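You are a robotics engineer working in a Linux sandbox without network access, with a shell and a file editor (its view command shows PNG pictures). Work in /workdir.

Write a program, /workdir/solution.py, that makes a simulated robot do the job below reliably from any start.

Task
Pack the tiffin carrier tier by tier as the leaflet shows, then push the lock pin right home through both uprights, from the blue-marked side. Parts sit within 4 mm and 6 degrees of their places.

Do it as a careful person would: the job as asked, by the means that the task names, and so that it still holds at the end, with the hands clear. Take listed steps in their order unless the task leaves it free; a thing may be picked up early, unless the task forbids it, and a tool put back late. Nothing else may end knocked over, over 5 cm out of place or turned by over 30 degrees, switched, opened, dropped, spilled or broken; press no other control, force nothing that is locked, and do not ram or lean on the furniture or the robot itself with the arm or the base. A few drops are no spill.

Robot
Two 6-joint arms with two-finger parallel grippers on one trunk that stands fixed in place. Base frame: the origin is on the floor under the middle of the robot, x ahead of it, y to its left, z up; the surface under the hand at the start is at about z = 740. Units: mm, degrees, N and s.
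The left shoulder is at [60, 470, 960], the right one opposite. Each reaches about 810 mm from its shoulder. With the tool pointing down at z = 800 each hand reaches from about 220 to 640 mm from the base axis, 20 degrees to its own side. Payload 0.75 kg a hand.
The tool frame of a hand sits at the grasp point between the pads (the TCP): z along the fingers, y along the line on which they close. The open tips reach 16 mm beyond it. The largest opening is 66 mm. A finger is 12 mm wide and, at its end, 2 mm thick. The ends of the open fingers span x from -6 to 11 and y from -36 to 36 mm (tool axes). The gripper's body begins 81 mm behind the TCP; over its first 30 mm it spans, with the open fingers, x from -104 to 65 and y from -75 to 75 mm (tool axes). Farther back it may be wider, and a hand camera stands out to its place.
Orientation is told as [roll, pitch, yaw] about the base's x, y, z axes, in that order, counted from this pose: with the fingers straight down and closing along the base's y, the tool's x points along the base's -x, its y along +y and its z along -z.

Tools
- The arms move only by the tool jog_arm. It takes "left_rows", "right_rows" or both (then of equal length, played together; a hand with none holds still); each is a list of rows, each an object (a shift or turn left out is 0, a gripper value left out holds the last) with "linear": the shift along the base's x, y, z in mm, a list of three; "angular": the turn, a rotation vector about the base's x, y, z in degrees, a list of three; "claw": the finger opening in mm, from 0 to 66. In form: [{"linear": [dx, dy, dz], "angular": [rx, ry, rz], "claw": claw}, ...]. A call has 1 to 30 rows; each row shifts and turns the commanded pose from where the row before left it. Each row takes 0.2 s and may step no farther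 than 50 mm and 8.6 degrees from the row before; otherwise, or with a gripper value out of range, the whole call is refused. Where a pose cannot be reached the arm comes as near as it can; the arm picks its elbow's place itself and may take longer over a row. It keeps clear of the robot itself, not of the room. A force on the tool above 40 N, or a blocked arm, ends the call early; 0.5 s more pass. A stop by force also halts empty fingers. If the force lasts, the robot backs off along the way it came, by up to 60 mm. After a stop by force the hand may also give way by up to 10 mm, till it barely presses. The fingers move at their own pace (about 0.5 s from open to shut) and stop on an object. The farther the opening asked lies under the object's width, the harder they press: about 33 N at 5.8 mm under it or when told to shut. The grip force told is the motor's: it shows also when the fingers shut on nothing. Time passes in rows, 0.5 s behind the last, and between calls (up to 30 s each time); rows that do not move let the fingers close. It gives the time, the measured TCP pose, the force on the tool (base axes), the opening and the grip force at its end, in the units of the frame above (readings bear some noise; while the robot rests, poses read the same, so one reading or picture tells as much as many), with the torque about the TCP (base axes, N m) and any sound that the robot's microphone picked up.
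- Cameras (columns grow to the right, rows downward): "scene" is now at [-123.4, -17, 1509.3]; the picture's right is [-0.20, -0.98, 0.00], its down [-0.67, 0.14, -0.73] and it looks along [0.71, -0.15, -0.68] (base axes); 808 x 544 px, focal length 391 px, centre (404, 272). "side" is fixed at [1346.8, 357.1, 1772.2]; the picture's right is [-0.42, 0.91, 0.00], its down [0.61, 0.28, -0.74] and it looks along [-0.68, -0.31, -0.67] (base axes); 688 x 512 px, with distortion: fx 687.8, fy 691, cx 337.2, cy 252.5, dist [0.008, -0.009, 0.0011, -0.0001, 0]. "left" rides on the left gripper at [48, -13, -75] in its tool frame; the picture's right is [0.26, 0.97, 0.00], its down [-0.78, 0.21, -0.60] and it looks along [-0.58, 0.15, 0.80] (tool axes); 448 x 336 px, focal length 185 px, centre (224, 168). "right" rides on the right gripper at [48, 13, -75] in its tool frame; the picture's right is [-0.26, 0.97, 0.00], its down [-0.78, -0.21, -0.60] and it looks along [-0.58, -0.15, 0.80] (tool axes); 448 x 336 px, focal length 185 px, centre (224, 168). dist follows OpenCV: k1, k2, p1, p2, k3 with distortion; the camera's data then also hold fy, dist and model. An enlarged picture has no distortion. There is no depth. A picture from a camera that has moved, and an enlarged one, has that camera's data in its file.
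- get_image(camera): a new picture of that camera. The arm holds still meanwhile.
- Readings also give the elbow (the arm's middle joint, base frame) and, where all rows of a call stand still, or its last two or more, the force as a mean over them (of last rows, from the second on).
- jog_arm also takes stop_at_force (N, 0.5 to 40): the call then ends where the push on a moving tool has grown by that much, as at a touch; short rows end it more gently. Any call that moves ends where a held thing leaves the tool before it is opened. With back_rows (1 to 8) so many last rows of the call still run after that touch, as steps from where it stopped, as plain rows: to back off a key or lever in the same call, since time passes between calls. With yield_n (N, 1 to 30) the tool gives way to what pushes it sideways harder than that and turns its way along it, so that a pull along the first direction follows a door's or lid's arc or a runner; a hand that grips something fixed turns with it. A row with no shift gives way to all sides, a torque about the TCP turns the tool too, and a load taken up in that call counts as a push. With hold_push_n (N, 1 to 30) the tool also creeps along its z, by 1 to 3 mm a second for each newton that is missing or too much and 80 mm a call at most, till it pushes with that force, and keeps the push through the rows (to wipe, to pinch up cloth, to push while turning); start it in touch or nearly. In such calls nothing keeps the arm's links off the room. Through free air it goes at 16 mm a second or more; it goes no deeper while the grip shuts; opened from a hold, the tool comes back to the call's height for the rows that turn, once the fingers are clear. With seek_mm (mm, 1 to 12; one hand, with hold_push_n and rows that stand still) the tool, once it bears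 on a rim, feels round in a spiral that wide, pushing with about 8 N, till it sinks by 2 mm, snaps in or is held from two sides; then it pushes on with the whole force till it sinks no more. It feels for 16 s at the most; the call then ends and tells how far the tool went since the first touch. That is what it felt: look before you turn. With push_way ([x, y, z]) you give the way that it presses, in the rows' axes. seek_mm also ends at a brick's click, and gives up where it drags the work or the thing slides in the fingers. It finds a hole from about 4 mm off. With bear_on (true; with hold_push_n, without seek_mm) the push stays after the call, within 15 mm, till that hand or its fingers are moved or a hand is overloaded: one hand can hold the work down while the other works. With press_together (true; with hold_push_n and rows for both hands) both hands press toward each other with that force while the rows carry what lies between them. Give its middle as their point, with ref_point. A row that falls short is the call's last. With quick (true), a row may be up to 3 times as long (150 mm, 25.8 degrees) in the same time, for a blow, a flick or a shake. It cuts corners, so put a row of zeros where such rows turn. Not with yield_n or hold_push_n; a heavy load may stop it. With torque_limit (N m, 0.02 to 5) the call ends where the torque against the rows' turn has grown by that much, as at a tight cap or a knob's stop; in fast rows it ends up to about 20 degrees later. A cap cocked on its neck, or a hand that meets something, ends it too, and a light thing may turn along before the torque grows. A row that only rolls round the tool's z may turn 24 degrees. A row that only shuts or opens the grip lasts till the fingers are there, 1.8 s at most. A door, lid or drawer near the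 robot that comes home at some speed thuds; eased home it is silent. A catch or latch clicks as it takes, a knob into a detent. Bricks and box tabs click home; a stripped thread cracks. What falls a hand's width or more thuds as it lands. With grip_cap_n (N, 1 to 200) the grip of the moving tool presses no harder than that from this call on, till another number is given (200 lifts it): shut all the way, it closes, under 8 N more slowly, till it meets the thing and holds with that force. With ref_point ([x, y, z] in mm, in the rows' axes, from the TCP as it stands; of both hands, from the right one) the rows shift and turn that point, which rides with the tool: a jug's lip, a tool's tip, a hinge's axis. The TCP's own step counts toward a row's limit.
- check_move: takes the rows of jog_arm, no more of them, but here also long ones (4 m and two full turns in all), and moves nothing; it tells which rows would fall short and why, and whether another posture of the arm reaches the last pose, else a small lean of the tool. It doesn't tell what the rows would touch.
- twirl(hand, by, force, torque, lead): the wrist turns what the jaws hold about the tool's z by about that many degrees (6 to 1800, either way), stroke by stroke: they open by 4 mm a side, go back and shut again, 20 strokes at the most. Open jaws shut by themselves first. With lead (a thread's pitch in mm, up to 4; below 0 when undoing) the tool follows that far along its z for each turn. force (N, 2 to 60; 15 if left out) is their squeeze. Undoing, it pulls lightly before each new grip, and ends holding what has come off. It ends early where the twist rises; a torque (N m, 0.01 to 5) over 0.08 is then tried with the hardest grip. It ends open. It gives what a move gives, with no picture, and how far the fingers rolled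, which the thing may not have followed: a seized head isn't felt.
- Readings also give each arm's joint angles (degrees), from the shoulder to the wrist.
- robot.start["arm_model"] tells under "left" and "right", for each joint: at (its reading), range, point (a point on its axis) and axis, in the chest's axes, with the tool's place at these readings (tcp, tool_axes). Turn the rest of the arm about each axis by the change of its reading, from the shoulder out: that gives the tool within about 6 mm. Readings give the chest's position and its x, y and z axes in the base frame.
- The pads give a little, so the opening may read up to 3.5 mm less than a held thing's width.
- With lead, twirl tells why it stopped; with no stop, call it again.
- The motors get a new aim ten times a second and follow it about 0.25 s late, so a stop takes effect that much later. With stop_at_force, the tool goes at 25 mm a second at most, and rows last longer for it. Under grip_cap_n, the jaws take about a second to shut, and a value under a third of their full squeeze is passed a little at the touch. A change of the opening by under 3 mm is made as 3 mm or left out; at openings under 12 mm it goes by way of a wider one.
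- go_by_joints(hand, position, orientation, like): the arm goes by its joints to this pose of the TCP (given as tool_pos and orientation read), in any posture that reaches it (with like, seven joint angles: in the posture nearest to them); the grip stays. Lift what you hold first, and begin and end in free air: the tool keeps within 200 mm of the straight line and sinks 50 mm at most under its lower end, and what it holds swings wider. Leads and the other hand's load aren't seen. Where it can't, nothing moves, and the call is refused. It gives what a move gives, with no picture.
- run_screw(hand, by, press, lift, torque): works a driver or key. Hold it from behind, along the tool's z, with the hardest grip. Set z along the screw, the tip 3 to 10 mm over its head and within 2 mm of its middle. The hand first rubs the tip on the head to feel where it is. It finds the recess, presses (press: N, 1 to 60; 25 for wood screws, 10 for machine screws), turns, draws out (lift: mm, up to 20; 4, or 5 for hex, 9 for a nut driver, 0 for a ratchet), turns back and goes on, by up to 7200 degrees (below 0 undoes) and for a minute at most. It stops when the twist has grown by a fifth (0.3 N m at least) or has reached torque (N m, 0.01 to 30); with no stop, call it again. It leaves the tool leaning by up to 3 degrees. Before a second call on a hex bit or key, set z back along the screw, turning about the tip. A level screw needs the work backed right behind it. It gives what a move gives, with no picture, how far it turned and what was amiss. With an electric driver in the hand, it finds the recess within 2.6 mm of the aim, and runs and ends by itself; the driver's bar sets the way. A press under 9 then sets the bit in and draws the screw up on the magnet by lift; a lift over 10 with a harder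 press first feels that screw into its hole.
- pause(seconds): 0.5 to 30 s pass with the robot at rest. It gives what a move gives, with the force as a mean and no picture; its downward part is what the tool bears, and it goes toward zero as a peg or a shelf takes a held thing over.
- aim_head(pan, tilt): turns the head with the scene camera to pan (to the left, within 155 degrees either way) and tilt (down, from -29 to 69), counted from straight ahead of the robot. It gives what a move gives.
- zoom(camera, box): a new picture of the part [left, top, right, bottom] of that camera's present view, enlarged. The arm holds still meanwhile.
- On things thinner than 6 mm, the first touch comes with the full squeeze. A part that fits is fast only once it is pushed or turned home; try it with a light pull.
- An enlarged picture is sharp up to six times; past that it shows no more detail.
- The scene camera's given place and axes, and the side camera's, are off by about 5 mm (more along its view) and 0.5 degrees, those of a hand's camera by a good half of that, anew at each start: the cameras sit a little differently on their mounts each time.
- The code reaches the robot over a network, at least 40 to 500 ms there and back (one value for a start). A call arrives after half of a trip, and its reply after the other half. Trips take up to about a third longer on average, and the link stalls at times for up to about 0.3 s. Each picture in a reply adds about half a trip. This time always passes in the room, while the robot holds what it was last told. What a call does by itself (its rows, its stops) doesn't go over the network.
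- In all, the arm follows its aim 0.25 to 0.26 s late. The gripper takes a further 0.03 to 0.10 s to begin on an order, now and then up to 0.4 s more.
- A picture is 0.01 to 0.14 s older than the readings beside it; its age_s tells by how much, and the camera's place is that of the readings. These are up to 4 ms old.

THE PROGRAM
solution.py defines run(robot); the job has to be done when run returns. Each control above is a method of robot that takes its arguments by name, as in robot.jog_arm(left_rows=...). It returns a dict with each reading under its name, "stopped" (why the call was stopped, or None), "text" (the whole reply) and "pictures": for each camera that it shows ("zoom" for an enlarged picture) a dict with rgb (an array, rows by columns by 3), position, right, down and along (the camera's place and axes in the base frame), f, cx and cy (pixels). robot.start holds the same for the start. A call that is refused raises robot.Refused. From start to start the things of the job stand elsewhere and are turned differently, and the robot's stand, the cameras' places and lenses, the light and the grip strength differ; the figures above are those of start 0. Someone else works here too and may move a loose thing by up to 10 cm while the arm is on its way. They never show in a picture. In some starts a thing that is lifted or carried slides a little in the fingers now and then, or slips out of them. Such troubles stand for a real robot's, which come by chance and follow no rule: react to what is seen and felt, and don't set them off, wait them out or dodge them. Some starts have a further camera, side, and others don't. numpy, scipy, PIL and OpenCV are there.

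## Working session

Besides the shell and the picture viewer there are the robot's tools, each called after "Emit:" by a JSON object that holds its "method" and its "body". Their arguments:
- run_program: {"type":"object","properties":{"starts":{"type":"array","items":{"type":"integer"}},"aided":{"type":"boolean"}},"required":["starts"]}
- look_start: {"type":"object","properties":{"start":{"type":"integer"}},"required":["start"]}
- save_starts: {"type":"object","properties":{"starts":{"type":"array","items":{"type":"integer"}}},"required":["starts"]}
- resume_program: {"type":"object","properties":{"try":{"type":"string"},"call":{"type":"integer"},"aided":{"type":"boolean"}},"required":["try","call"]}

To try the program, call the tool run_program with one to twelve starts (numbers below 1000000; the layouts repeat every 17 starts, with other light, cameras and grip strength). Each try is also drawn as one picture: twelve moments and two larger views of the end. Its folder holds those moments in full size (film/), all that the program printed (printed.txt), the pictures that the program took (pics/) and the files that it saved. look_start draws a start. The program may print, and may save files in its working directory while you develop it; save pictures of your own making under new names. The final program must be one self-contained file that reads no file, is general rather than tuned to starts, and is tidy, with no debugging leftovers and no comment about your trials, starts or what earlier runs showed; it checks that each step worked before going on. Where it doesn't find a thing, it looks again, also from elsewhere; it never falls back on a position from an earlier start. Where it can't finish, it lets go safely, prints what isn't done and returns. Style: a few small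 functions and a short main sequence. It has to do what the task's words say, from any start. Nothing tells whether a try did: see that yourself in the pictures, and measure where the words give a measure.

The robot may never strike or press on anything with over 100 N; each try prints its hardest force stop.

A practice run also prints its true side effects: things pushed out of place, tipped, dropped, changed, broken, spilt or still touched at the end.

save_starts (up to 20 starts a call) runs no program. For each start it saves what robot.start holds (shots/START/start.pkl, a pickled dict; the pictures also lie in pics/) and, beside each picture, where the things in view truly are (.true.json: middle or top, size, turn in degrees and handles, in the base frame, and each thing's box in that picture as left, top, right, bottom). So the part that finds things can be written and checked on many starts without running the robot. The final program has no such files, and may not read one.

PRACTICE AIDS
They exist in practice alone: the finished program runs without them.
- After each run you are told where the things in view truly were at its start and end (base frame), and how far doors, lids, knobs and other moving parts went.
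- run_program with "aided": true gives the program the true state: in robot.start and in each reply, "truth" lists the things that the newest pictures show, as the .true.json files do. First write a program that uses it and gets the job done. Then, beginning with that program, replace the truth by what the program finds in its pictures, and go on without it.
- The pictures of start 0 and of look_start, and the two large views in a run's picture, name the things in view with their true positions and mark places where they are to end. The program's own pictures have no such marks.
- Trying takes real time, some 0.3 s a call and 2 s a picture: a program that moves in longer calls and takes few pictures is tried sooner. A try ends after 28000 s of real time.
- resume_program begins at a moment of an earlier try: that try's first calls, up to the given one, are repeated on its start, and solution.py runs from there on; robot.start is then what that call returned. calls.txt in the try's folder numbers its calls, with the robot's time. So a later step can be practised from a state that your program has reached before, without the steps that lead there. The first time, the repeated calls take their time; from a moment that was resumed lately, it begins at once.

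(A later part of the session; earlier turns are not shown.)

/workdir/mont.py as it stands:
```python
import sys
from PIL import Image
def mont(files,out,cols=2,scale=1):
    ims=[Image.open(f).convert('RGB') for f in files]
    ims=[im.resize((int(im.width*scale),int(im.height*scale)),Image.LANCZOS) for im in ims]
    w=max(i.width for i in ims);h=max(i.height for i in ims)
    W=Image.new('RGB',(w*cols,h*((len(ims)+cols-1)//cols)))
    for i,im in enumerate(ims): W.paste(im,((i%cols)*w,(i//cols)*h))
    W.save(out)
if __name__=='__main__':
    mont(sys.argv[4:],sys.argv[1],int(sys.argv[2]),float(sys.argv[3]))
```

```bash
cd /workdir && awk '$1>=578 && $1<=641' runs/031_start74/log.txt | cut -c1-190 | grep -v 'choose\|tight\|red tier'
```

```text
578  962    right/lock pin True sc 0.79 n 132 d [ 0.  -0.1 -0.1 -0.  -0.  -0.1] err [-0.8 -5.  -0.7] h68.4 l0.2/91
579  962    right/frame True sc 0.84 n 197 d [ 0.7 -0.4 -0.1 -0.1 -0.1  0.2] err [-0.8 -5.4  0.4] h0.1 l0.1/0
579  962    right/lock pin True sc 0.81 n 132 d [ 0.2 -0.  -0.3 -0.  -0.1 -0. ] err [-0.8 -4.9 -0.7] h69.4 l0.1/91
580  962    scene/frame True sc 0.82 n 243 d [ 0.1 -0.2 -0.1 -0.1  0.   0. ] err [-1.  -5.4  0.4] h0.0 l0.0/0
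580  962    scene/lock pin True sc 0.79 n 115 d [0.2 0.1 0.9 0.  0.4 0.2] err [-0.7 -4.9 -0.7] h69.4 l0.4/91
581  966  move right 4 to [ 229.1 -235.1  916.5] miss [ 0.8  0.6 -0.3] [0.1 0.2 0.3] q [ 56.  -5. 125.  -0.  60. -18.] F [1.9, 0.8, 2.2] o 22.7
581  966 LINE_UP lock pin 160 1.0
582  967  move right 2 to [ 232.5 -219.5  915.8] miss [ 0.   0.7 -1. ] [-0.5  0.4  0.2] q [ 56.  -2. 121.   0.  60. -17.] F [-3.7, -6.3, -2.1] o 22.7
583  968  move right 1 to [ 233.9 -218.9  916.8] miss [ 1.4  1.3 -0.1] [0.1 0.1 0.1] q [ 57.  -3. 121.  -0.  60. -17.] F [4.4, 5.4, -1.9] o 22.7
584  970  move right 1 to [ 233.2 -218.4  917.6] miss [0.7 1.8 0.8] [-0.1 -0.3 -0. ] q [ 57.  -3. 121.  -0.  60. -17.] F [3.9, 6.2, -0.5] o 22.7
585  971  move right 1 to [ 232.6 -220.4  916. ] miss [ 0.1 -0.2 -0.8] [ 0.1 -0.1 -0. ] q [ 57.  -3. 122.  -0.  60. -17.] F [6.0, 7.1, -0.6] o 22.7
586  971    right/frame True sc 0.81 n 198 d [ 0.3 -0.   0.3  0.1  0.   0.2] err [-0.7 -5.4  0.4] h0.1 l0.1/0
586  971    right/lock pin True sc 0.84 n 132 d [ 0.1 -0.1 -0.4 -0.   0.1 -0.2] err [-0.2 -5.4 -0.6] h80.8 l0.1/90
587  971    scene/frame True sc 0.81 n 243 d [ 0.  -0.2 -0.2 -0.   0.1 -0.1] err [-0.9 -5.4  0.4] h0.1 l0.1/0
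587  971    scene/lock pin True sc 0.87 n 104 d [-0.1 -0.2  0.2  0.   0.3  0.3] err [-0.4 -4.4 -0.7] h80.8 l0.3/90
588  973  move right 1 to [ 231.4 -220.   917.4] miss [-1.1  0.3  0.6] [-0.1 -0.   0.3] q [ 57.  -3. 122.  -0.  60. -17.] F [3.9, 7.0, -1.8] o 22.7
589  974  move right 1 to [ 232.5 -221.   915.5] miss [ 0.  -0.7 -1.3] [ 0.2  0.3 -0.1] q [ 57.  -3. 122.  -0.  59. -17.] F [-1.5, -1.0, 1.3] o 22.7
590  975  move right 1 to [ 232.3 -220.4  917. ] miss [-0.2 -0.1  0.1] [ 0.1 -0.1 -0. ] q [ 57.  -3. 122.  -0.  59. -18.] F [-0.1, 1.0, -5.4] o 22.7
591  975    right/frame True sc 0.83 n 210 d [ 0.6 -0.1 -0.1  0.  -0.1  0.2] err [-0.8 -5.4  0.4] h0.2 l0.1/0
591  975    right/lock pin True sc 0.78 n 132 d [ 0.1  0.  -0.2 -0.  -0.3 -0.1] err [-0.8 -5.2 -0.2] h91.0 l0.4/90
592  975    scene/frame True sc 0.81 n 243 d [ 0.  -0.1 -0.3 -0.   0.  -0.1] err [-0.9 -5.4  0.4] h0.1 l0.1/0
592  975    scene/lock pin True sc 0.85 n 106 d [ 0.1 -0.1  0.  -0.   0.3  0.2] err [-0.9 -5.1 -0.3] h92.1 l0.2/90
592  975 LINE_UP lock pin 147 2
593  978  move right 2 to [ 233.7 -212.7  913.2] miss [-2.2 -5.  -3.6] [-0.1  0.9  0.2] q [ 57.  -1. 120.  -0.  60. -17.] F [-5.1, -13.5, -1.4] o 22.7
594  979  move right 1 to [ 234.5 -211.   914.8] miss [-1.4 -3.3 -2.1] [-0.1  0.7  0.1] q [ 57.  -1. 120.  -0.  60. -17.] F [-6.7, -11.7, -2.7] o 22.7
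595  980  move right 1 to [ 235.3 -209.1  916.1] miss [-0.6 -1.4 -0.8] [-0.2  0.5  0. ] q [ 57.  -1. 119.  -0.  60. -17.] F [-5.4, -12.8, -3.2] o 22.7
596  982  move right 1 to [ 236.4 -207.3  918.5] miss [0.5 0.4 1.6] [ 0.1 -0.4 -0. ] q [ 57.  -1. 119.  -0.  60. -17.] F [-0.8, -1.7, -4.7] o 22.7
597  982    right/frame True sc 0.69 n 207 d [ 1.2  0.1  2.3 -0.   0.1  0.3] err [ -2.7 -13.4   0.4] h0.2 l0.1/0
597  982    right/lock pin True sc 0.85 n 126 d [ 0.1 -0.  -0.5 -0.  -0.4 -0.3] err [ 0.5 -5.1 -3.5] h117.8 l0.4/89
598  982    scene/frame True sc 0.70 0.24 n 260 d [-9.2  0.3 -0.6 -0.1  0.1 -0.1] err [-0.3 -4.4  0.5] h0.2 l0.0/0
598  982    scene/lock pin True sc 0.85 n 101 d [-0.6 -3.9 -4.6  0.  -0.  -0.2] err [ 1.  -5.  -3.1] h117.8 l0.5/89
599  985  move right 2 to [ 239.4 -201.3  917.9] miss [ 0.7 -2.6  0.9] [ 0.2  0.  -0.1] q [ 58.   0. 117.  -1.  61. -17.] F [-5.3, -12.4, -1.9] o 22.7
600  985    right/frame True sc 0.73 n 208 d [-4.4  0.3 -2.5 -0.1 -0.5  0.2] err [ -2.2 -11.2   1.1] h0.3 l0.1/0
600  985    right/lock pin True sc 0.84 n 129 d [-0.1  0.1 -0.3 -0.   0.2 -0.1] err [ 1.  -5.8 -4.3] h111.1 l0.4/89
601  985    scene/frame True sc 0.73 0.39 n 258 d [-6.7 -0.  -0.9 -0.1  0.1 -0.1] err [-0.9 -4.9  1. ] h0.1 l0.1/0
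601  985    scene/lock pin True sc 0.83 n 100 d [-0.4 -3.7 -4.3  0.  -0.1 -0.2] err [ 0.5 -5.7 -3.9] h110.1 l0.3/89
602  987  move right 2 to [ 241.3 -192.2  917.2] miss [ 1.4 -0.2 -0.7] [-0.1  0.   0. ] q [ 58.   2. 115.  -0.  61. -16.] F [-5.9, -11.4, -1.8] o 22.7
603  987    right/frame True sc 0.71 n 203 d [-2.9  0.3 -1.6 -0.  -0.5  0.2] err [ -2.8 -13.7   1.5] h0.2 l0.2/0
603  987    right/lock pin True sc 0.84 n 128 d [-0.1  0.2 -0.2 -0.   0.1  0. ] err [ 0.9 -5.7 -5.3] h114.0 l0.2/89
604  987    scene/frame True sc 0.70 0.36 n 262 d [-9.5  0.5 -1.7 -0.1  0.1 -0.3] err [-0.9 -4.8  1.7] h-0.0 l0.1/0
604  987    scene/lock pin True sc 0.80 n 98 d [-0.2 -3.7 -3.9  0.  -0.1 -0.2] err [ 1.6 -5.6 -4.6] h113.9 l0.1/89
605  990  move right 2 to [ 242.5 -183.6  919. ] miss [ 1.3 -0.9  0.1] [ 0.   0.3 -0.2] q [ 59.   3. 113.  -1.  63. -15.] F [-5.9, -13.5, -1.3] o 22.7
606  990    right/frame True sc 0.72 n 198 d [-5.6  0.2 -3.4 -0.1 -0.2 -0.4] err [ -3.  -13.7   2.4] h0.5 l0.2/0
606  990    right/lock pin True sc 0.83 n 129 d [-0.3  0.2  0.1  0.  -0.2  0.2] err [ 1.  -6.2 -4.3] h99.3 l0.3/90
607  990    scene/frame True sc 0.70 0.34 n 263 d [-9.2 -0.2 -1.8 -0.1  0.1 -0.3] err [-1.5 -4.9  1.8] h0.2 l0.1/0
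607  990    scene/lock pin True sc 0.76 n 97 d [ 0.2 -2.5 -3.4  0.  -0.1 -0.2] err [ 1.3 -5.7 -4. ] h99.2 l0.2/90
607  990 PRINT Looking again: the lock pin cannot be lined up
607  990 REGROUP
608  990    right/lock pin True sc 0.81 n 132 d [-0.2  0.2  0.  -0.  -0.3 -0.1] err [ 1.2 -5.8 -3.6] h99.2 l0.4/90
608  990 PARK
608  990 PARK
609  994  move right 3 to [ 238.5 -197.7  918.9] miss [ 0.5  3.3 -0. ] [ 0.2 -0.8 -0.1] q [ 58.   1. 117.  -1.  61. -16.] F [3.6, 9.2, -1.3] o 22.7
610  998  move right 12 to [ 313.2 -303.1  892.5] miss [2.5 3.8 1.7] [ 0.8 -0.8  0.2] q [ 35.  -2. 126.   0.  54. -54.] F [6.7, 5.7, -1.6] o 22.7
611  998    scene/frame True sc 0.77 n 237 d [-0.6  1.  -1.9 -0.   0.1  0.2] err [-1.4 -5.   2.1] h0.2 l0.1/0
612  998 SURVEY missing [] fences 1830
612  998 PLAN ('0.2', 'lock pin', 'right', 'lean 1', 24, array([ 313.6, -301. ,  879.6]), array([280.7, -30.2, 905.9]), '74', 'in') cpu 0
612  998 PUT_IN lock pin
613 1002  move right 12 to [ 230.  -198.5  949.8] miss [-1.9  2.2  0.3] [ 0.1 -0.1 -0.4] q [ 59.  -2. 114.  -1.  68. -14.] F [0.2, -0.8, -5.9] o 22.7
614 1002    right/lock pin True sc 0.77 n 132 d [-0.1 -0.  -0.  -0.   0.2  0.1] err [ 0.3 -4.8 -1.4] h86.6 l0.2/90
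615 1002    right/frame True sc 0.83 n 205 d [ 0.9  1.  -2.4  0.1 -0.2  0. ] err [-1.2 -5.   1.7] h0.3 l0.1/0
615 1002    right/lock pin True sc 0.72 n 132 d [-0.1 -0.   0.  -0.   0.4  0.1] err [ 0.1 -4.1 -0.8] h87.7 l0.3/90
616 1002    scene/frame True sc 0.81 n 237 d [-0.4  0.6 -1.4 -0.1  0.1  0.1] err [-1.2 -4.9  1.7] h0.3 l0.1/0
616 1002    scene/lock pin True sc 0.85 n 100 d [-0.4  0.8  1.8  0.   0.1  0.1] err [-0.1 -4.6 -1.3] h87.8 l0.3/90
617 1006  move right 5 to [ 232.6 -199.3  918.5] miss [-0.1  1.6  0. ] [-0.1 -0.3  0.1] q [ 59.   0. 118.  -1.  61. -14.] F [-0.6, 2.1, 2.9] o 22.7
617 1006 LINE_UP lock pin 160 1.0
618 1007  move right 2 to [ 236.7 -185.7  918.4] miss [-0.3 -0.1 -0. ] [ 0.1 -0.  -0. ] q [ 59.   3. 114.  -1.  62. -14.] F [-3.3, -7.3, -2.2] o 22.7
619 1007    right/frame True sc 0.80 n 191 d [-0.5  0.4 -0.1 -0.   0.2  0.2] err [-1.  -5.   1.7] h0.4 l0.1/0
619 1007    right/lock pin True sc 0.72 n 132 d [ 0.1 -0.1 -0.1  0.  -0.   0. ] err [-0.6 -5.  -0.2] h92.2 l0.3/90
620 1007    scene/frame True sc 0.80 n 236 d [-0.4  0.6 -1.7 -0.1  0.  -0.1] err [-1.1 -4.9  1.6] h0.3 l0.1/0
620 1007    scene/lock pin True sc 0.77 n 96 d [ 0.1  0.2  0.2 -0.   0.1 -0. ] err [-0.8 -4.9 -0.2] h92.2 l0.3/90
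620 1007 LINE_UP lock pin 147 2
621 1010  move right 2 to [ 240.7 -175.8  917.6] miss [-0.1 -2.7 -0.7] [-0.1  0.6  0.2] q [ 60.   5. 112.  -1.  63. -14.] F [-5.3, -12.1, -1.9] o 22.7
622 1011  move right 1 to [ 241.3 -175.   917. ] miss [ 0.6 -1.9 -1.4] [-0.1  0.8  0.2] q [ 60.   5. 112.  -1.  63. -13.] F [-5.4, -13.5, -1.5] o 22.7
623 1012  move right 1 to [ 241.3 -175.   916.8] miss [ 0.6 -1.9 -1.6] [-0.1  0.7  0.2] q [ 60.   5. 112.  -1.  63. -13.] F [4.3, 3.7, -0.6] o 22.7
624 1014  move right 1 to [ 241.2 -174.9  916.8] miss [ 0.5 -1.8 -1.6] [-0.1  0.7  0.1] q [ 60.   5. 112.  -1.  63. -14.] F [2.9, 3.0, -2.7] o 22.7
625 1014    right/frame True sc 0.77 n 187 d [ 0.4  0.4  1.5  0.  -0.2  0.7] err [ -2.9 -10.8   1.7] h-0.1 l0.1/0
625 1014    right/lock pin True sc 0.75 n 129 d [ 0.   0.  -0.2 -0.  -0.  -0.3] err [ 0.  -5.3 -4.2] h108.0 l0.7/89
626 1014    scene/frame True sc 0.74 0.47 n 249 d [-6.4  1.4 -2.  -0.1  0.  -0.1] err [-1.1 -5.1  2. ] h-0.1 l0.1/0
626 1014    scene/lock pin True sc 0.78 n 85 d [-0.7 -3.4 -3.7  0.  -0.5 -0.6] err [ 0.6 -5.7 -3.1] h107.8 l0.2/89
627 1017  move right 2 to [ 245.5 -168.4  919.1] miss [ 0.5 -0.9  0.5] [-0.2  0.2 -0.3] q [ 60.   7. 109.  -1.  64. -15.] F [-5.7, -14.1, -2.4] o 22.7
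628 1017    right/frame True sc 0.69 n 187 d [-0.1 -0.4  0.1 -0.   0.  -0.7] err [ -3.1 -13.1   2.3] h0.2 l0.1/0
628 1017    right/lock pin True sc 0.83 n 130 d [ 0.1  0.  -0.4 -0.   0.4  0.3] err [-0.3 -5.1 -3. ] h90.4 l0.7/90
629 1017    scene/frame True sc 0.73 0.42 n 255 d [-8.8  0.7 -3.3 -0.1  0.  -0.2] err [-2.2 -5.1  3. ] h0.0 l0.1/0
629 1017    scene/lock pin True sc 0.75 n 86 d [-0.7 -3.3 -4.3  0.  -0.1 -0.2] err [-0.1 -5.4 -2.5] h90.3 l0.5/90
630 1020  move right 2 to [ 242.2 -159.3  921.4] miss [-0.3 -0.8  1.6] [ 0.2 -0.1 -0.4] q [ 61.   7. 108.  -1.  64. -12.] F [-2.9, -10.1, -0.6] o 22.7
631 1021  move right 1 to [ 241.6 -158.9  921.2] miss [-0.8 -0.3  1.5] [-0.3 -0.2 -0. ] q [ 61.   7. 108.  -0.  64. -12.] F [-6.4, -10.4, -0.7] o 22.7
632 1022  move right 1 to [ 242.4 -158.3  921. ] miss [-0.1  0.3  1.2] [ 0.2 -0.2  0. ] q [ 61.   7. 108.  -1.  64. -12.] F [-2.9, -9.3, 1.2] o 22.7
633 1022    right/frame True sc 0.70 n 199 d [-0.8 -0.3 -1.  -0.1 -0.3 -0.6] err [ -4.3 -14.1   3.3] h0.5 l0.2/0
633 1022    right/lock pin True sc 0.84 n 126 d [ 0.2  0.  -0.4  0.   0.2  0.3] err [ 0.1 -5.4 -1.1] h82.3 l0.4/90
634 1022    scene/frame True sc 0.70 0.32 n 247 d [-10.3   1.1  -3.9  -0.1   0.2  -0.3] err [-2.8 -5.   3.9] h0.2 l0.1/0
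634 1022    scene/lock pin True sc 0.72 n 85 d [0.6 1.4 2.3 0.  0.  0.1] err [-0.8 -6.2 -1.2] h82.4 l0.4/90
635 1025  move right 2 to [ 238.8 -149.2  919.2] miss [-1.7 -0.5 -1.7] [-0.2 -0.1  0.2] q [ 62.   9. 107.  -0.  65. -10.] F [-5.6, -13.8, -1.8] o 22.5
636 1027  move right 1 to [ 239.2 -147.7  920. ] miss [-1.2  1.  -0.9] [-0.2  0.2 -0.2] q [ 62.   9. 106.  -1.  65. -10.] F [-6.3, -13.7, -1.7] o 22.5
637 1028  move right 1 to [ 239.7 -147.9  919.5] miss [-0.7  0.9 -1.4] [ 0.1 -0.  -0.2] q [ 62.   9. 106.  -1.  65. -10.] F [3.1, 5.7, -1.8] o 22.5
638 1029  move right 1 to [ 239.7 -148.   920. ] miss [-0.7  0.8 -0.9] [ 0.1 -0.1 -0.2] q [ 62.   9. 106.  -1.  65. -10.] F [1.1, 2.9, -4.0] o 22.5
639 1029    right/frame True sc 0.74 n 191 d [-3.5 -0.4 -2.4 -0.1 -0.3 -0.9] err [ -4.1 -15.    4.6] h0.3 l0.2/0
639 1029    right/lock pin True sc 0.80 n 112 d [ 0.  -0.1 -0.2 -0.   0.4 -0.1] err [-0.1 -6.9 -2.5] h88.3 l0.4/90
640 1029    scene/frame True sc 0.70 0.24 n 242 d [-10.5   0.9  -4.5  -0.1   0.1  -0.4] err [-2.3 -5.8  4.2] h-0.1 l0.1/0
640 1029    scene/lock pin True sc 0.78 n 84 d [-0.1 -1.6 -2.1  0.  -0.2 -0.2] err [ 0.1 -7.  -2.1] h88.3 l0.3/90
640 1029 PRINT Looking again: the lock pin cannot be lined up
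640 1029 REGROUP
641 1029    right/lock pin True sc 0.79 n 118 d [-0.1  0.1  0.2  0.  -0.3  0.2] err [-0.2 -6.9 -1.6] h88.5 l0.4/90
641 1029 PARK
641 1029 PARK
```

```bash
cd /workdir/runs/031_start74 && ls pics | grep -E '^0?(59[1278]|6(19|20|25|26))' ; python3 ../../mont.py /tmp/m.png 3 1 o0591.jpg o0597.jpg o0619.jpg o0592.jpg o0598.jpg o0620.jpg
```

```text
625_zoom.json
625_zoom.png
```

View /tmp/m.png

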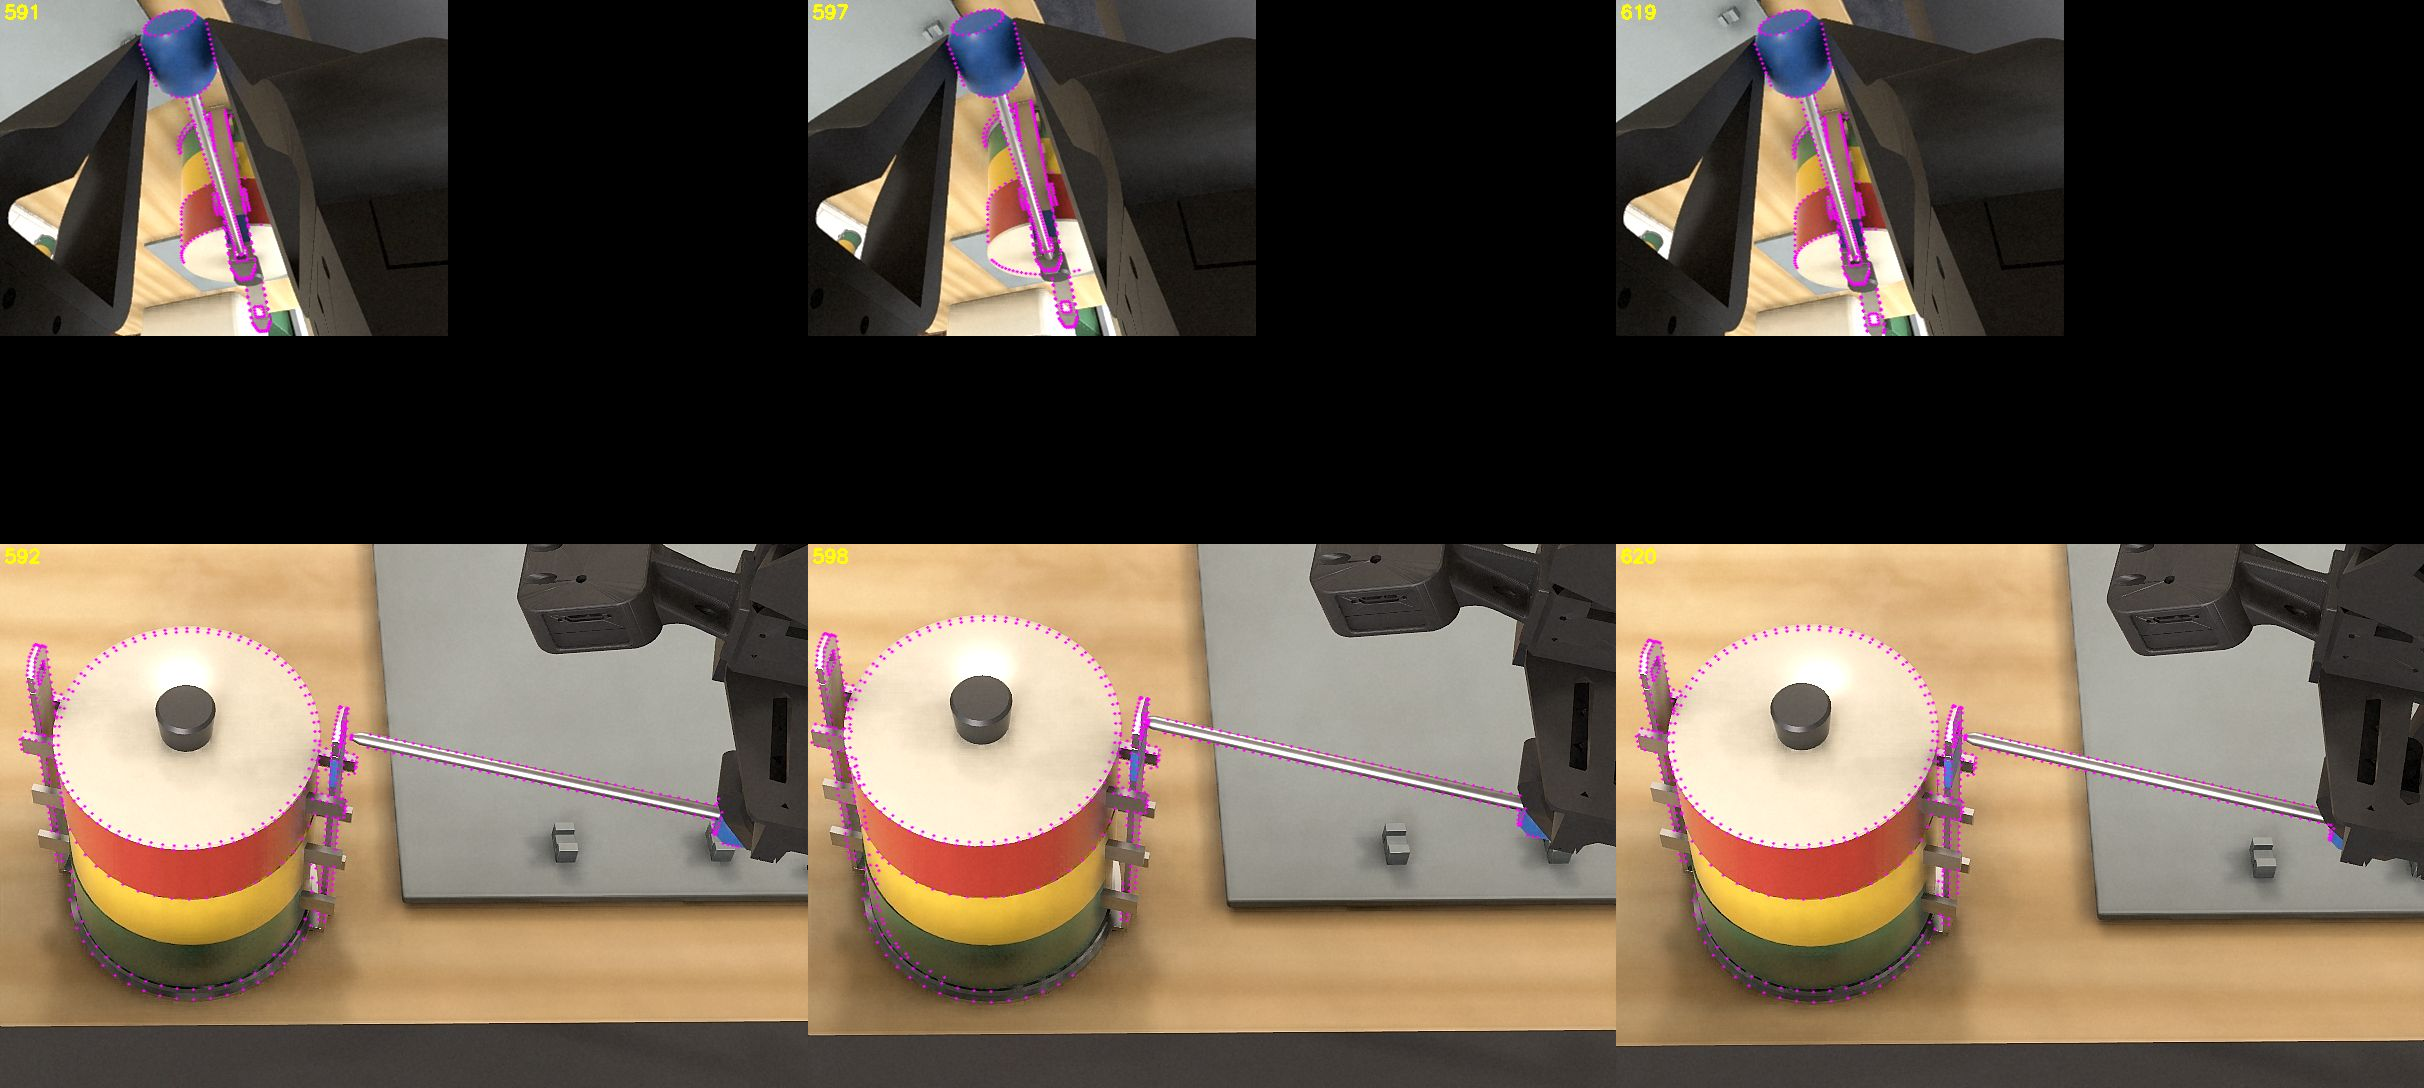

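```bash
cd /workdir/runs/031_start74 && python3 - <<'E'
import cv2,numpy as np,pickle
ims=[]
for n,(x,y) in ((592,(345,195)),(598,(338,180)),(601,(338,180)),(604,(338,180)),(620,(345,195)),(626,(338,190)),(629,(338,190)),(634,(338,190))):
    im=cv2.imread('o%04d.jpg'%n); c=im[y-60:y+60,x-60:x+60]; c=cv2.resize(c,None,fx=4,fy=4,interpolation=cv2.INTER_CUBIC); cv2.putText(c,str(n),(4,24),0,.9,(0,0,255),2); ims.append(c)
cv2.imwrite('/tmp/m.png',np.vstack([np.hstack(ims[:4]),np.hstack(ims[4:])]))
E
awk '$1>=650 && $1<=718' log.txt | cut -c1-190 | grep  'move\|LINE\|PRINT\|scene/lock\|scene/frame'
```

```text
650 1045  move right 5 to [ 230.4 -167.   919. ] miss [ 1.2 -1.3 -0.7] [-0.1 -0.   0.3] q [ 62.   5. 111.  -1.  63.  -9.] F [0.0, 1.1, 2.9] o 22.5
650 1045 LINE_UP lock pin 160 1.0
651 1047  move right 3 to [ 234.6 -148.   920.1] miss [0.5 2.5 0.4] [-0.2 -0.   0. ] q [ 62.   8. 107.  -0.  65.  -8.] F [-4.4, -8.6, -2.1] o 22.5
653 1047    scene/frame True sc 0.81 n 234 d [-0.8  1.2 -2.8 -0.1  0.  -0.1] err [-1.4 -5.7  2.7] h-0.0 l0.1/0
653 1047    scene/lock pin True sc 0.90 n 83 d [-0.  -2.1 -3.5 -0.   0.1  0.1] err [-0.6 -3.5  0.3] h80.8 l0.2/91
654 1049  move right 1 to [ 234.7 -149.6  919.5] miss [0.3 0.9 0.1] [0.  0.1 0.3] q [ 62.   8. 107.  -1.  64.  -8.] F [4.5, 9.7, -0.8] o 22.5
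656 1049    scene/frame True sc 0.81 n 235 d [-0.7  1.  -2.6 -0.1  0.   0. ] err [-1.3 -5.7  2.6] h-0.1 l0.1/0
656 1049    scene/lock pin True sc 0.92 n 83 d [ 0.4  0.2 -0.2 -0.   0.1  0.1] err [-0.2 -4.1  0.1] h81.6 l0.3/91
656 1049 LINE_UP lock pin 147 2
657 1052  move right 2 to [ 237.2 -142.1  917.9] miss [-1.1 -4.  -1.5] [ 0.   1.1 -0.2] q [ 63.  10. 105.  -1.  66.  -8.] F [-6.3, -13.8, -0.5] o 22.5
658 1053  move right 1 to [ 237.1 -141.1  918.5] miss [-1.2 -3.  -0.9] [-0.1  0.8 -0. ] q [ 63.  10. 105.  -1.  65.  -8.] F [0.1, -2.4, -5.5] o 22.5
659 1054  move right 1 to [ 237.8 -139.3  919.8] miss [-0.4 -1.1  0.4] [ 0.1 -0.   0.1] q [ 63.  10. 105.  -1.  65.  -8.] F [-0.5, -3.8, -5.8] o 22.5
661 1054    scene/frame True sc 0.74 0.45 n 240 d [-6.7  1.3 -3.1 -0.1 -0.  -0.1] err [-1.8 -5.   3. ] h-0.1 l0.1/0
661 1054    scene/lock pin True sc 0.93 n 73 d [-0.2 -2.8 -3.1  0.  -0.2 -0.3] err [-0.6 -5.1 -1.2] h98.5 l0.4/89
662 1058  move right 2 to [ 240.3 -132.9  920.5] miss [ 0.5 -0.8  0.8] [-0.1 -0.1  0.3] q [ 63.  11. 103.  -1.  66.  -8.] F [-5.3, -14.3, -1.6] o 22.5
664 1058    scene/frame True sc 0.74 0.31 n 239 d [-8.7  1.4 -3.9 -0.2  0.1 -0.1] err [-1.9 -5.7  3.6] h-0.2 l0.1/0
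664 1058    scene/lock pin True sc 0.94 n 73 d [-0.1 -2.5 -3.2  0.  -0.1 -0.2] err [-0.6 -5.5 -1.1] h95.7 l0.4/89
665 1061  move right 2 to [ 241.6 -124.6  919.2] miss [ 0.4  0.  -1. ] [ 0.1  0.1 -0. ] q [ 63.  13. 100.  -1.  67.  -8.] F [-5.4, -13.8, -1.9] o 22.4
667 1061    scene/frame True sc 0.68 0.29 n 230 d [-10.    1.5  -4.6  -0.1   0.1  -0.3] err [-2.3 -5.6  4.4] h0.1 l0.1/0
667 1061    scene/lock pin True sc 0.93 n 72 d [-0.  -2.4 -3.5  0.  -0.3 -0.4] err [-0.1 -6.2 -2.4] h98.6 l0.5/89
668 1064  move right 2 to [ 240.8 -115.6  921.3] miss [ 0.8 -0.2  0.4] [ 0.1 -0.1 -0.3] q [64. 14. 98. -1. 68. -7.] F [-4.3, -15.0, -2.1] o 22.5
670 1064    scene/frame True sc 0.69 0.29 n 232 d [-10.5   0.8  -5.2  -0.2   0.   -0.2] err [-3.  -5.1  4.6] h-0.1 l0.1/0
670 1064    scene/lock pin True sc 0.94 n 70 d [ 0.1 -2.5 -3.9  0.  -0.1 -0.1] err [-0.7 -6.1 -1.4] h92.5 l0.3/90
670 1064 PRINT Looking again: the lock pin cannot be lined up
672 1068  move right 4 to [ 235.5 -130.   921.3] miss [0.5 3.9 0.3] [-0.1 -0.8  0. ] q [ 64.  11. 102.  -1.  66.  -7.] F [2.8, 7.9, -2.1] o 22.5
673 1072  move right 14 to [ 312.5 -302.7  892.1] miss [1.1 3.9 1.9] [ 0.7 -0.7  0.1] q [ 35.  -1. 125.  -0.  54. -54.] F [6.4, 5.5, -1.0] o 22.5
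674 1072    scene/frame True sc 0.77 n 214 d [-1.7  2.3 -4.9 -0.1 -0.1  0. ] err [-2.9 -5.3  4.5] h-0.3 l0.1/0
676 1077  move right 14 to [ 228.5 -129.3  951. ] miss [2.  2.8 0. ] [ 0.  -0.4 -0.4] q [65.  9. 99. -1. 72. -4.] F [-1.9, -9.3, -2.5] o 22.5
679 1077    scene/frame True sc 0.82 n 214 d [-1.2  1.5 -3.5 -0.1 -0.  -0.1] err [-2.2 -5.1  3.2] h-0.3 l0.1/0
679 1077    scene/lock pin True sc 0.89 n 78 d [ 0.2 -1.5 -2.1  0.   0.1  0.1] err [-0.9 -4.1 -0.1] h92.2 l0.7/90
680 1080  move right 5 to [ 227.9 -132.1  920.8] miss [1.  0.2 1.2] [ 0.1 -0.   0.1] q [ 65.  11. 103.  -1.  67.  -4.] F [0.1, 1.2, 2.3] o 22.5
680 1080 LINE_UP lock pin 160 1.0
681 1082  move right 2 to [ 233.7 -114.5  921.2] miss [1.2 2.8 1.5] [0.  0.1 0.1] q [65. 14. 98. -1. 69. -4.] F [-3.5, -9.0, -1.2] o 22.5
682 1083  move right 1 to [ 231.9 -117.6  918. ] miss [-0.5 -0.4 -1.7] [-0.1  0.3  0.2] q [65. 14. 99. -1. 68. -4.] F [5.7, 8.9, -1.1] o 22.5
683 1084  move right 1 to [ 231.7 -117.4  919.1] miss [-0.7 -0.2 -0.7] [ 0.  -0.1 -0.2] q [65. 14. 99. -1. 68. -4.] F [3.4, 7.5, -1.8] o 22.5
684 1086  move right 1 to [ 233.6 -117.7  919.9] miss [ 1.2 -0.5  0.1] [-0.1 -0.2  0.2] q [65. 14. 99. -1. 68. -4.] F [-5.0, -7.9, -2.4] o 22.5
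686 1086    scene/frame True sc 0.80 n 214 d [-1.   1.3 -2.9 -0.  -0.  -0. ] err [-1.8 -5.1  2.8] h-0.3 l0.1/0
686 1086    scene/lock pin True sc 0.84 n 75 d [ 0.5 -0.3 -0.5  0.   0.1  0.2] err [-0.4 -3.5  0.7] h87.5 l0.2/90
687 1088  move right 1 to [ 232.7 -116.5  920.3] miss [-0.1  0.6  0.8] [-0.  -0.1  0.1] q [65. 14. 99. -1. 68. -4.] F [-3.2, -7.2, -1.5] o 22.5
688 1089  move right 1 to [ 232.  -117.6  919. ] miss [-0.8 -0.5 -0.5] [-0.   0.1 -0.1] q [65. 14. 99. -1. 68. -4.] F [-0.2, 0.0, 1.5] o 22.5
689 1090  move right 1 to [ 233.9 -118.3  919.8] miss [ 1.2 -1.2  0.3] [-0.   0.1 -0.1] q [65. 14. 99. -1. 68. -4.] F [-4.2, -7.4, -2.6] o 22.5
690 1092  move right 1 to [ 233.7 -117.9  920. ] miss [ 1.  -0.8  0.5] [-0.   0.1 -0.2] q [65. 14. 99. -1. 68. -4.] F [-2.8, -7.1, -0.6] o 22.5
692 1092    scene/frame True sc 0.80 n 214 d [-1.   1.2 -3.  -0.1 -0.  -0. ] err [-1.8 -5.1  2.7] h-0.3 l0.1/0
692 1092    scene/lock pin True sc 0.87 n 74 d [ 0.5  0.4  0.2 -0.  -0.   0.1] err [-0.7 -3.8  0.5] h84.7 l0.3/91
692 1092 LINE_UP lock pin 147 2
693 1094  move right 2 to [ 236.9 -105.6  919.1] miss [-0.4 -0.6 -0.2] [ 0.2 -0.1 -0.1] q [65. 16. 97. -1. 69. -4.] F [-3.5, -9.5, -3.5] o 22.5
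695 1094    scene/frame True sc 0.79 n 208 d [-1.   1.2 -3.  -0.1 -0.  -0. ] err [-1.7 -5.   2.6] h-0.3 l0.1/0
695 1094    scene/lock pin True sc 0.91 n 72 d [ 0.2 -3.8 -6.   0.   0.1 -0. ] err [-0.4 -3.8 -0.1] h86.7 l0.3/90
695 1094 LINE_UP lock pin 100 2
696 1098  move right 6 to [253.4 -61.  919.1] miss [-0.5  0.2  0.1] [-0.  -0.2  0.1] q [65. 24. 83. -0. 73. -3.] F [-4.5, -10.5, -2.2] o 22.5
698 1098    scene/frame True sc 0.79 n 209 d [-1.   1.1 -2.8 -0.1 -0.   0. ] err [-1.6 -5.   2.3] h-0.3 l0.1/0
698 1098    scene/lock pin True sc 0.82 n 66 d [ 0.4 -2.  -3.7 -0.  -0.  -0.1] err [-0.1 -4.2  0.9] h85.6 l0.2/91
698 1098 LINE_UP lock pin 50 2
699 1101  move right 7 to [271.1 -14.1 918.7] miss [-0.3  0.2 -0.1] [-0.2  0.1 -0.1] q [66. 34. 66. -0. 80. -3.] F [-6.3, -14.6, -3.1] o 22.5
701 1101    scene/frame True sc 0.75 n 204 d [-0.8  0.9 -2.4 -0.1 -0.   0.1] err [-1.5 -5.   2.2] h-0.3 l0.1/0
701 1101    scene/lock pin True sc 0.85 n 67 d [-0.4 -0.3  0.3  0.   0.  -0. ] err [-0.7 -4.5  0.7] h84.8 l0.5/91
701 1101 LINE_UP lock pin 22 1.0
702 1104  move right 4 to [281.2  13.  918.5] miss [-0.1  0.9 -0. ] [-0.   0.  -0.2] q [66. 41. 54. -0. 85. -3.] F [-6.2, -17.1, -3.5] o 22.5
704 1104    scene/frame True sc 0.81 n 152 d [-1.   0.8 -2.2 -0.1  0.  -0. ] err [-1.4 -5.   2.2] h-0.3 l0.1/0
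704 1104    scene/lock pin True sc 0.86 n 69 d [-0.8  1.   2.4  0.   0.   0.2] err [-0.8 -5.1  1.2] h86.9 l0.1/90
704 1104 LINE_UP lock pin 9 1.2
705 1107  move right 2 to [285.7  25.2 918.4] miss [-0.4  0.7  0.2] [-0.2  0.1 -0.2] q [66. 45. 47. -0. 88. -3.] F [-6.2, -17.8, -4.0] o 22.5
706 1108  move right 1 to [285.8  25.1 917.6] miss [-0.2  0.6 -0.8] [-0.1  0.   0.2] q [66. 45. 48. -0. 88. -2.] F [2.5, 2.1, -4.2] o 22.5
708 1108    scene/frame True sc 0.82 n 148 d [-0.8  0.8 -2.  -0.1  0.1  0.1] err [-1.5 -4.9  2.2] h-0.3 l0.1/0
708 1108    scene/lock pin True sc 0.84 n 67 d [-0.1 -1.2 -0.8  0.   0.1  0.1] err [-0.7 -4.7  1.2] h86.6 l0.2/90
709 1112  move right 6 to [290.1  33.3 918.4] miss [-0.6 -3.5  0.5] [0.  0.8 0.1] q [66. 49. 40. -1. 92. -2.] F [-9.1, -23.8, -2.8] o 22.5
711 1112    scene/frame True sc 0.82 n 151 d [-1.4  0.7 -2.3 -0.2 -0.1  0. ] err [-1.4 -5.6  2. ] h-0.3 l0.1/0
711 1112    scene/lock pin True sc 0.85 n 67 d [ 0.3 -0.4 -0.1  0.  -0.2 -0. ] err [-0.5 -4.5  1.1] h83.6 l0.7/91
713 1117  move right 9 to [291.7  37.2 967.3] miss [0.5 0.6 3. ] [ 0.  -0.4  0. ] q [ 66.  52.  25.  -0. 103.  -2.] F [-6.7, -17.9, -4.9] o 41.6
715 1117    scene/frame True sc 0.80 n 172 d [-0.6  0.6 -2.4 -0.1 -0.  -0.1] err [-1.2 -5.4  2. ] h-0.3 l0.1/0
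715 1117    scene/lock pin True sc 0.81 n 130 d [ 0.5 -0.9 -1.   0.   0.   0.2] err [-1.2 -4.9  0.9] h-123.7 l0.1/90
717 1129  move right 45 to [ 209.9 -596.7 1087.3] miss [ 0.3  4.1 -1.8] [-0.  -0.4 -0.1] q [-39. -39. 119.  -1.  88.   2.] F [3.1, -1.4, 4.5] o 41.6
718 1129    scene/frame True sc 0.78 n 186 d [-0.8  1.1 -2.4 -0.1 -0.  -0.1] err [-1.2 -5.5  2. ] h-0.3 l0.1/0
718 1129    scene/lock pin True sc 0.84 n 134 d [ 0.5 -1.1 -1.7  0.  -0.1  0.1] err [-1.2 -4.9  0.9] h-123.6 l0.1/90
718 1129 PRINT The carrier is packed and locked.
```

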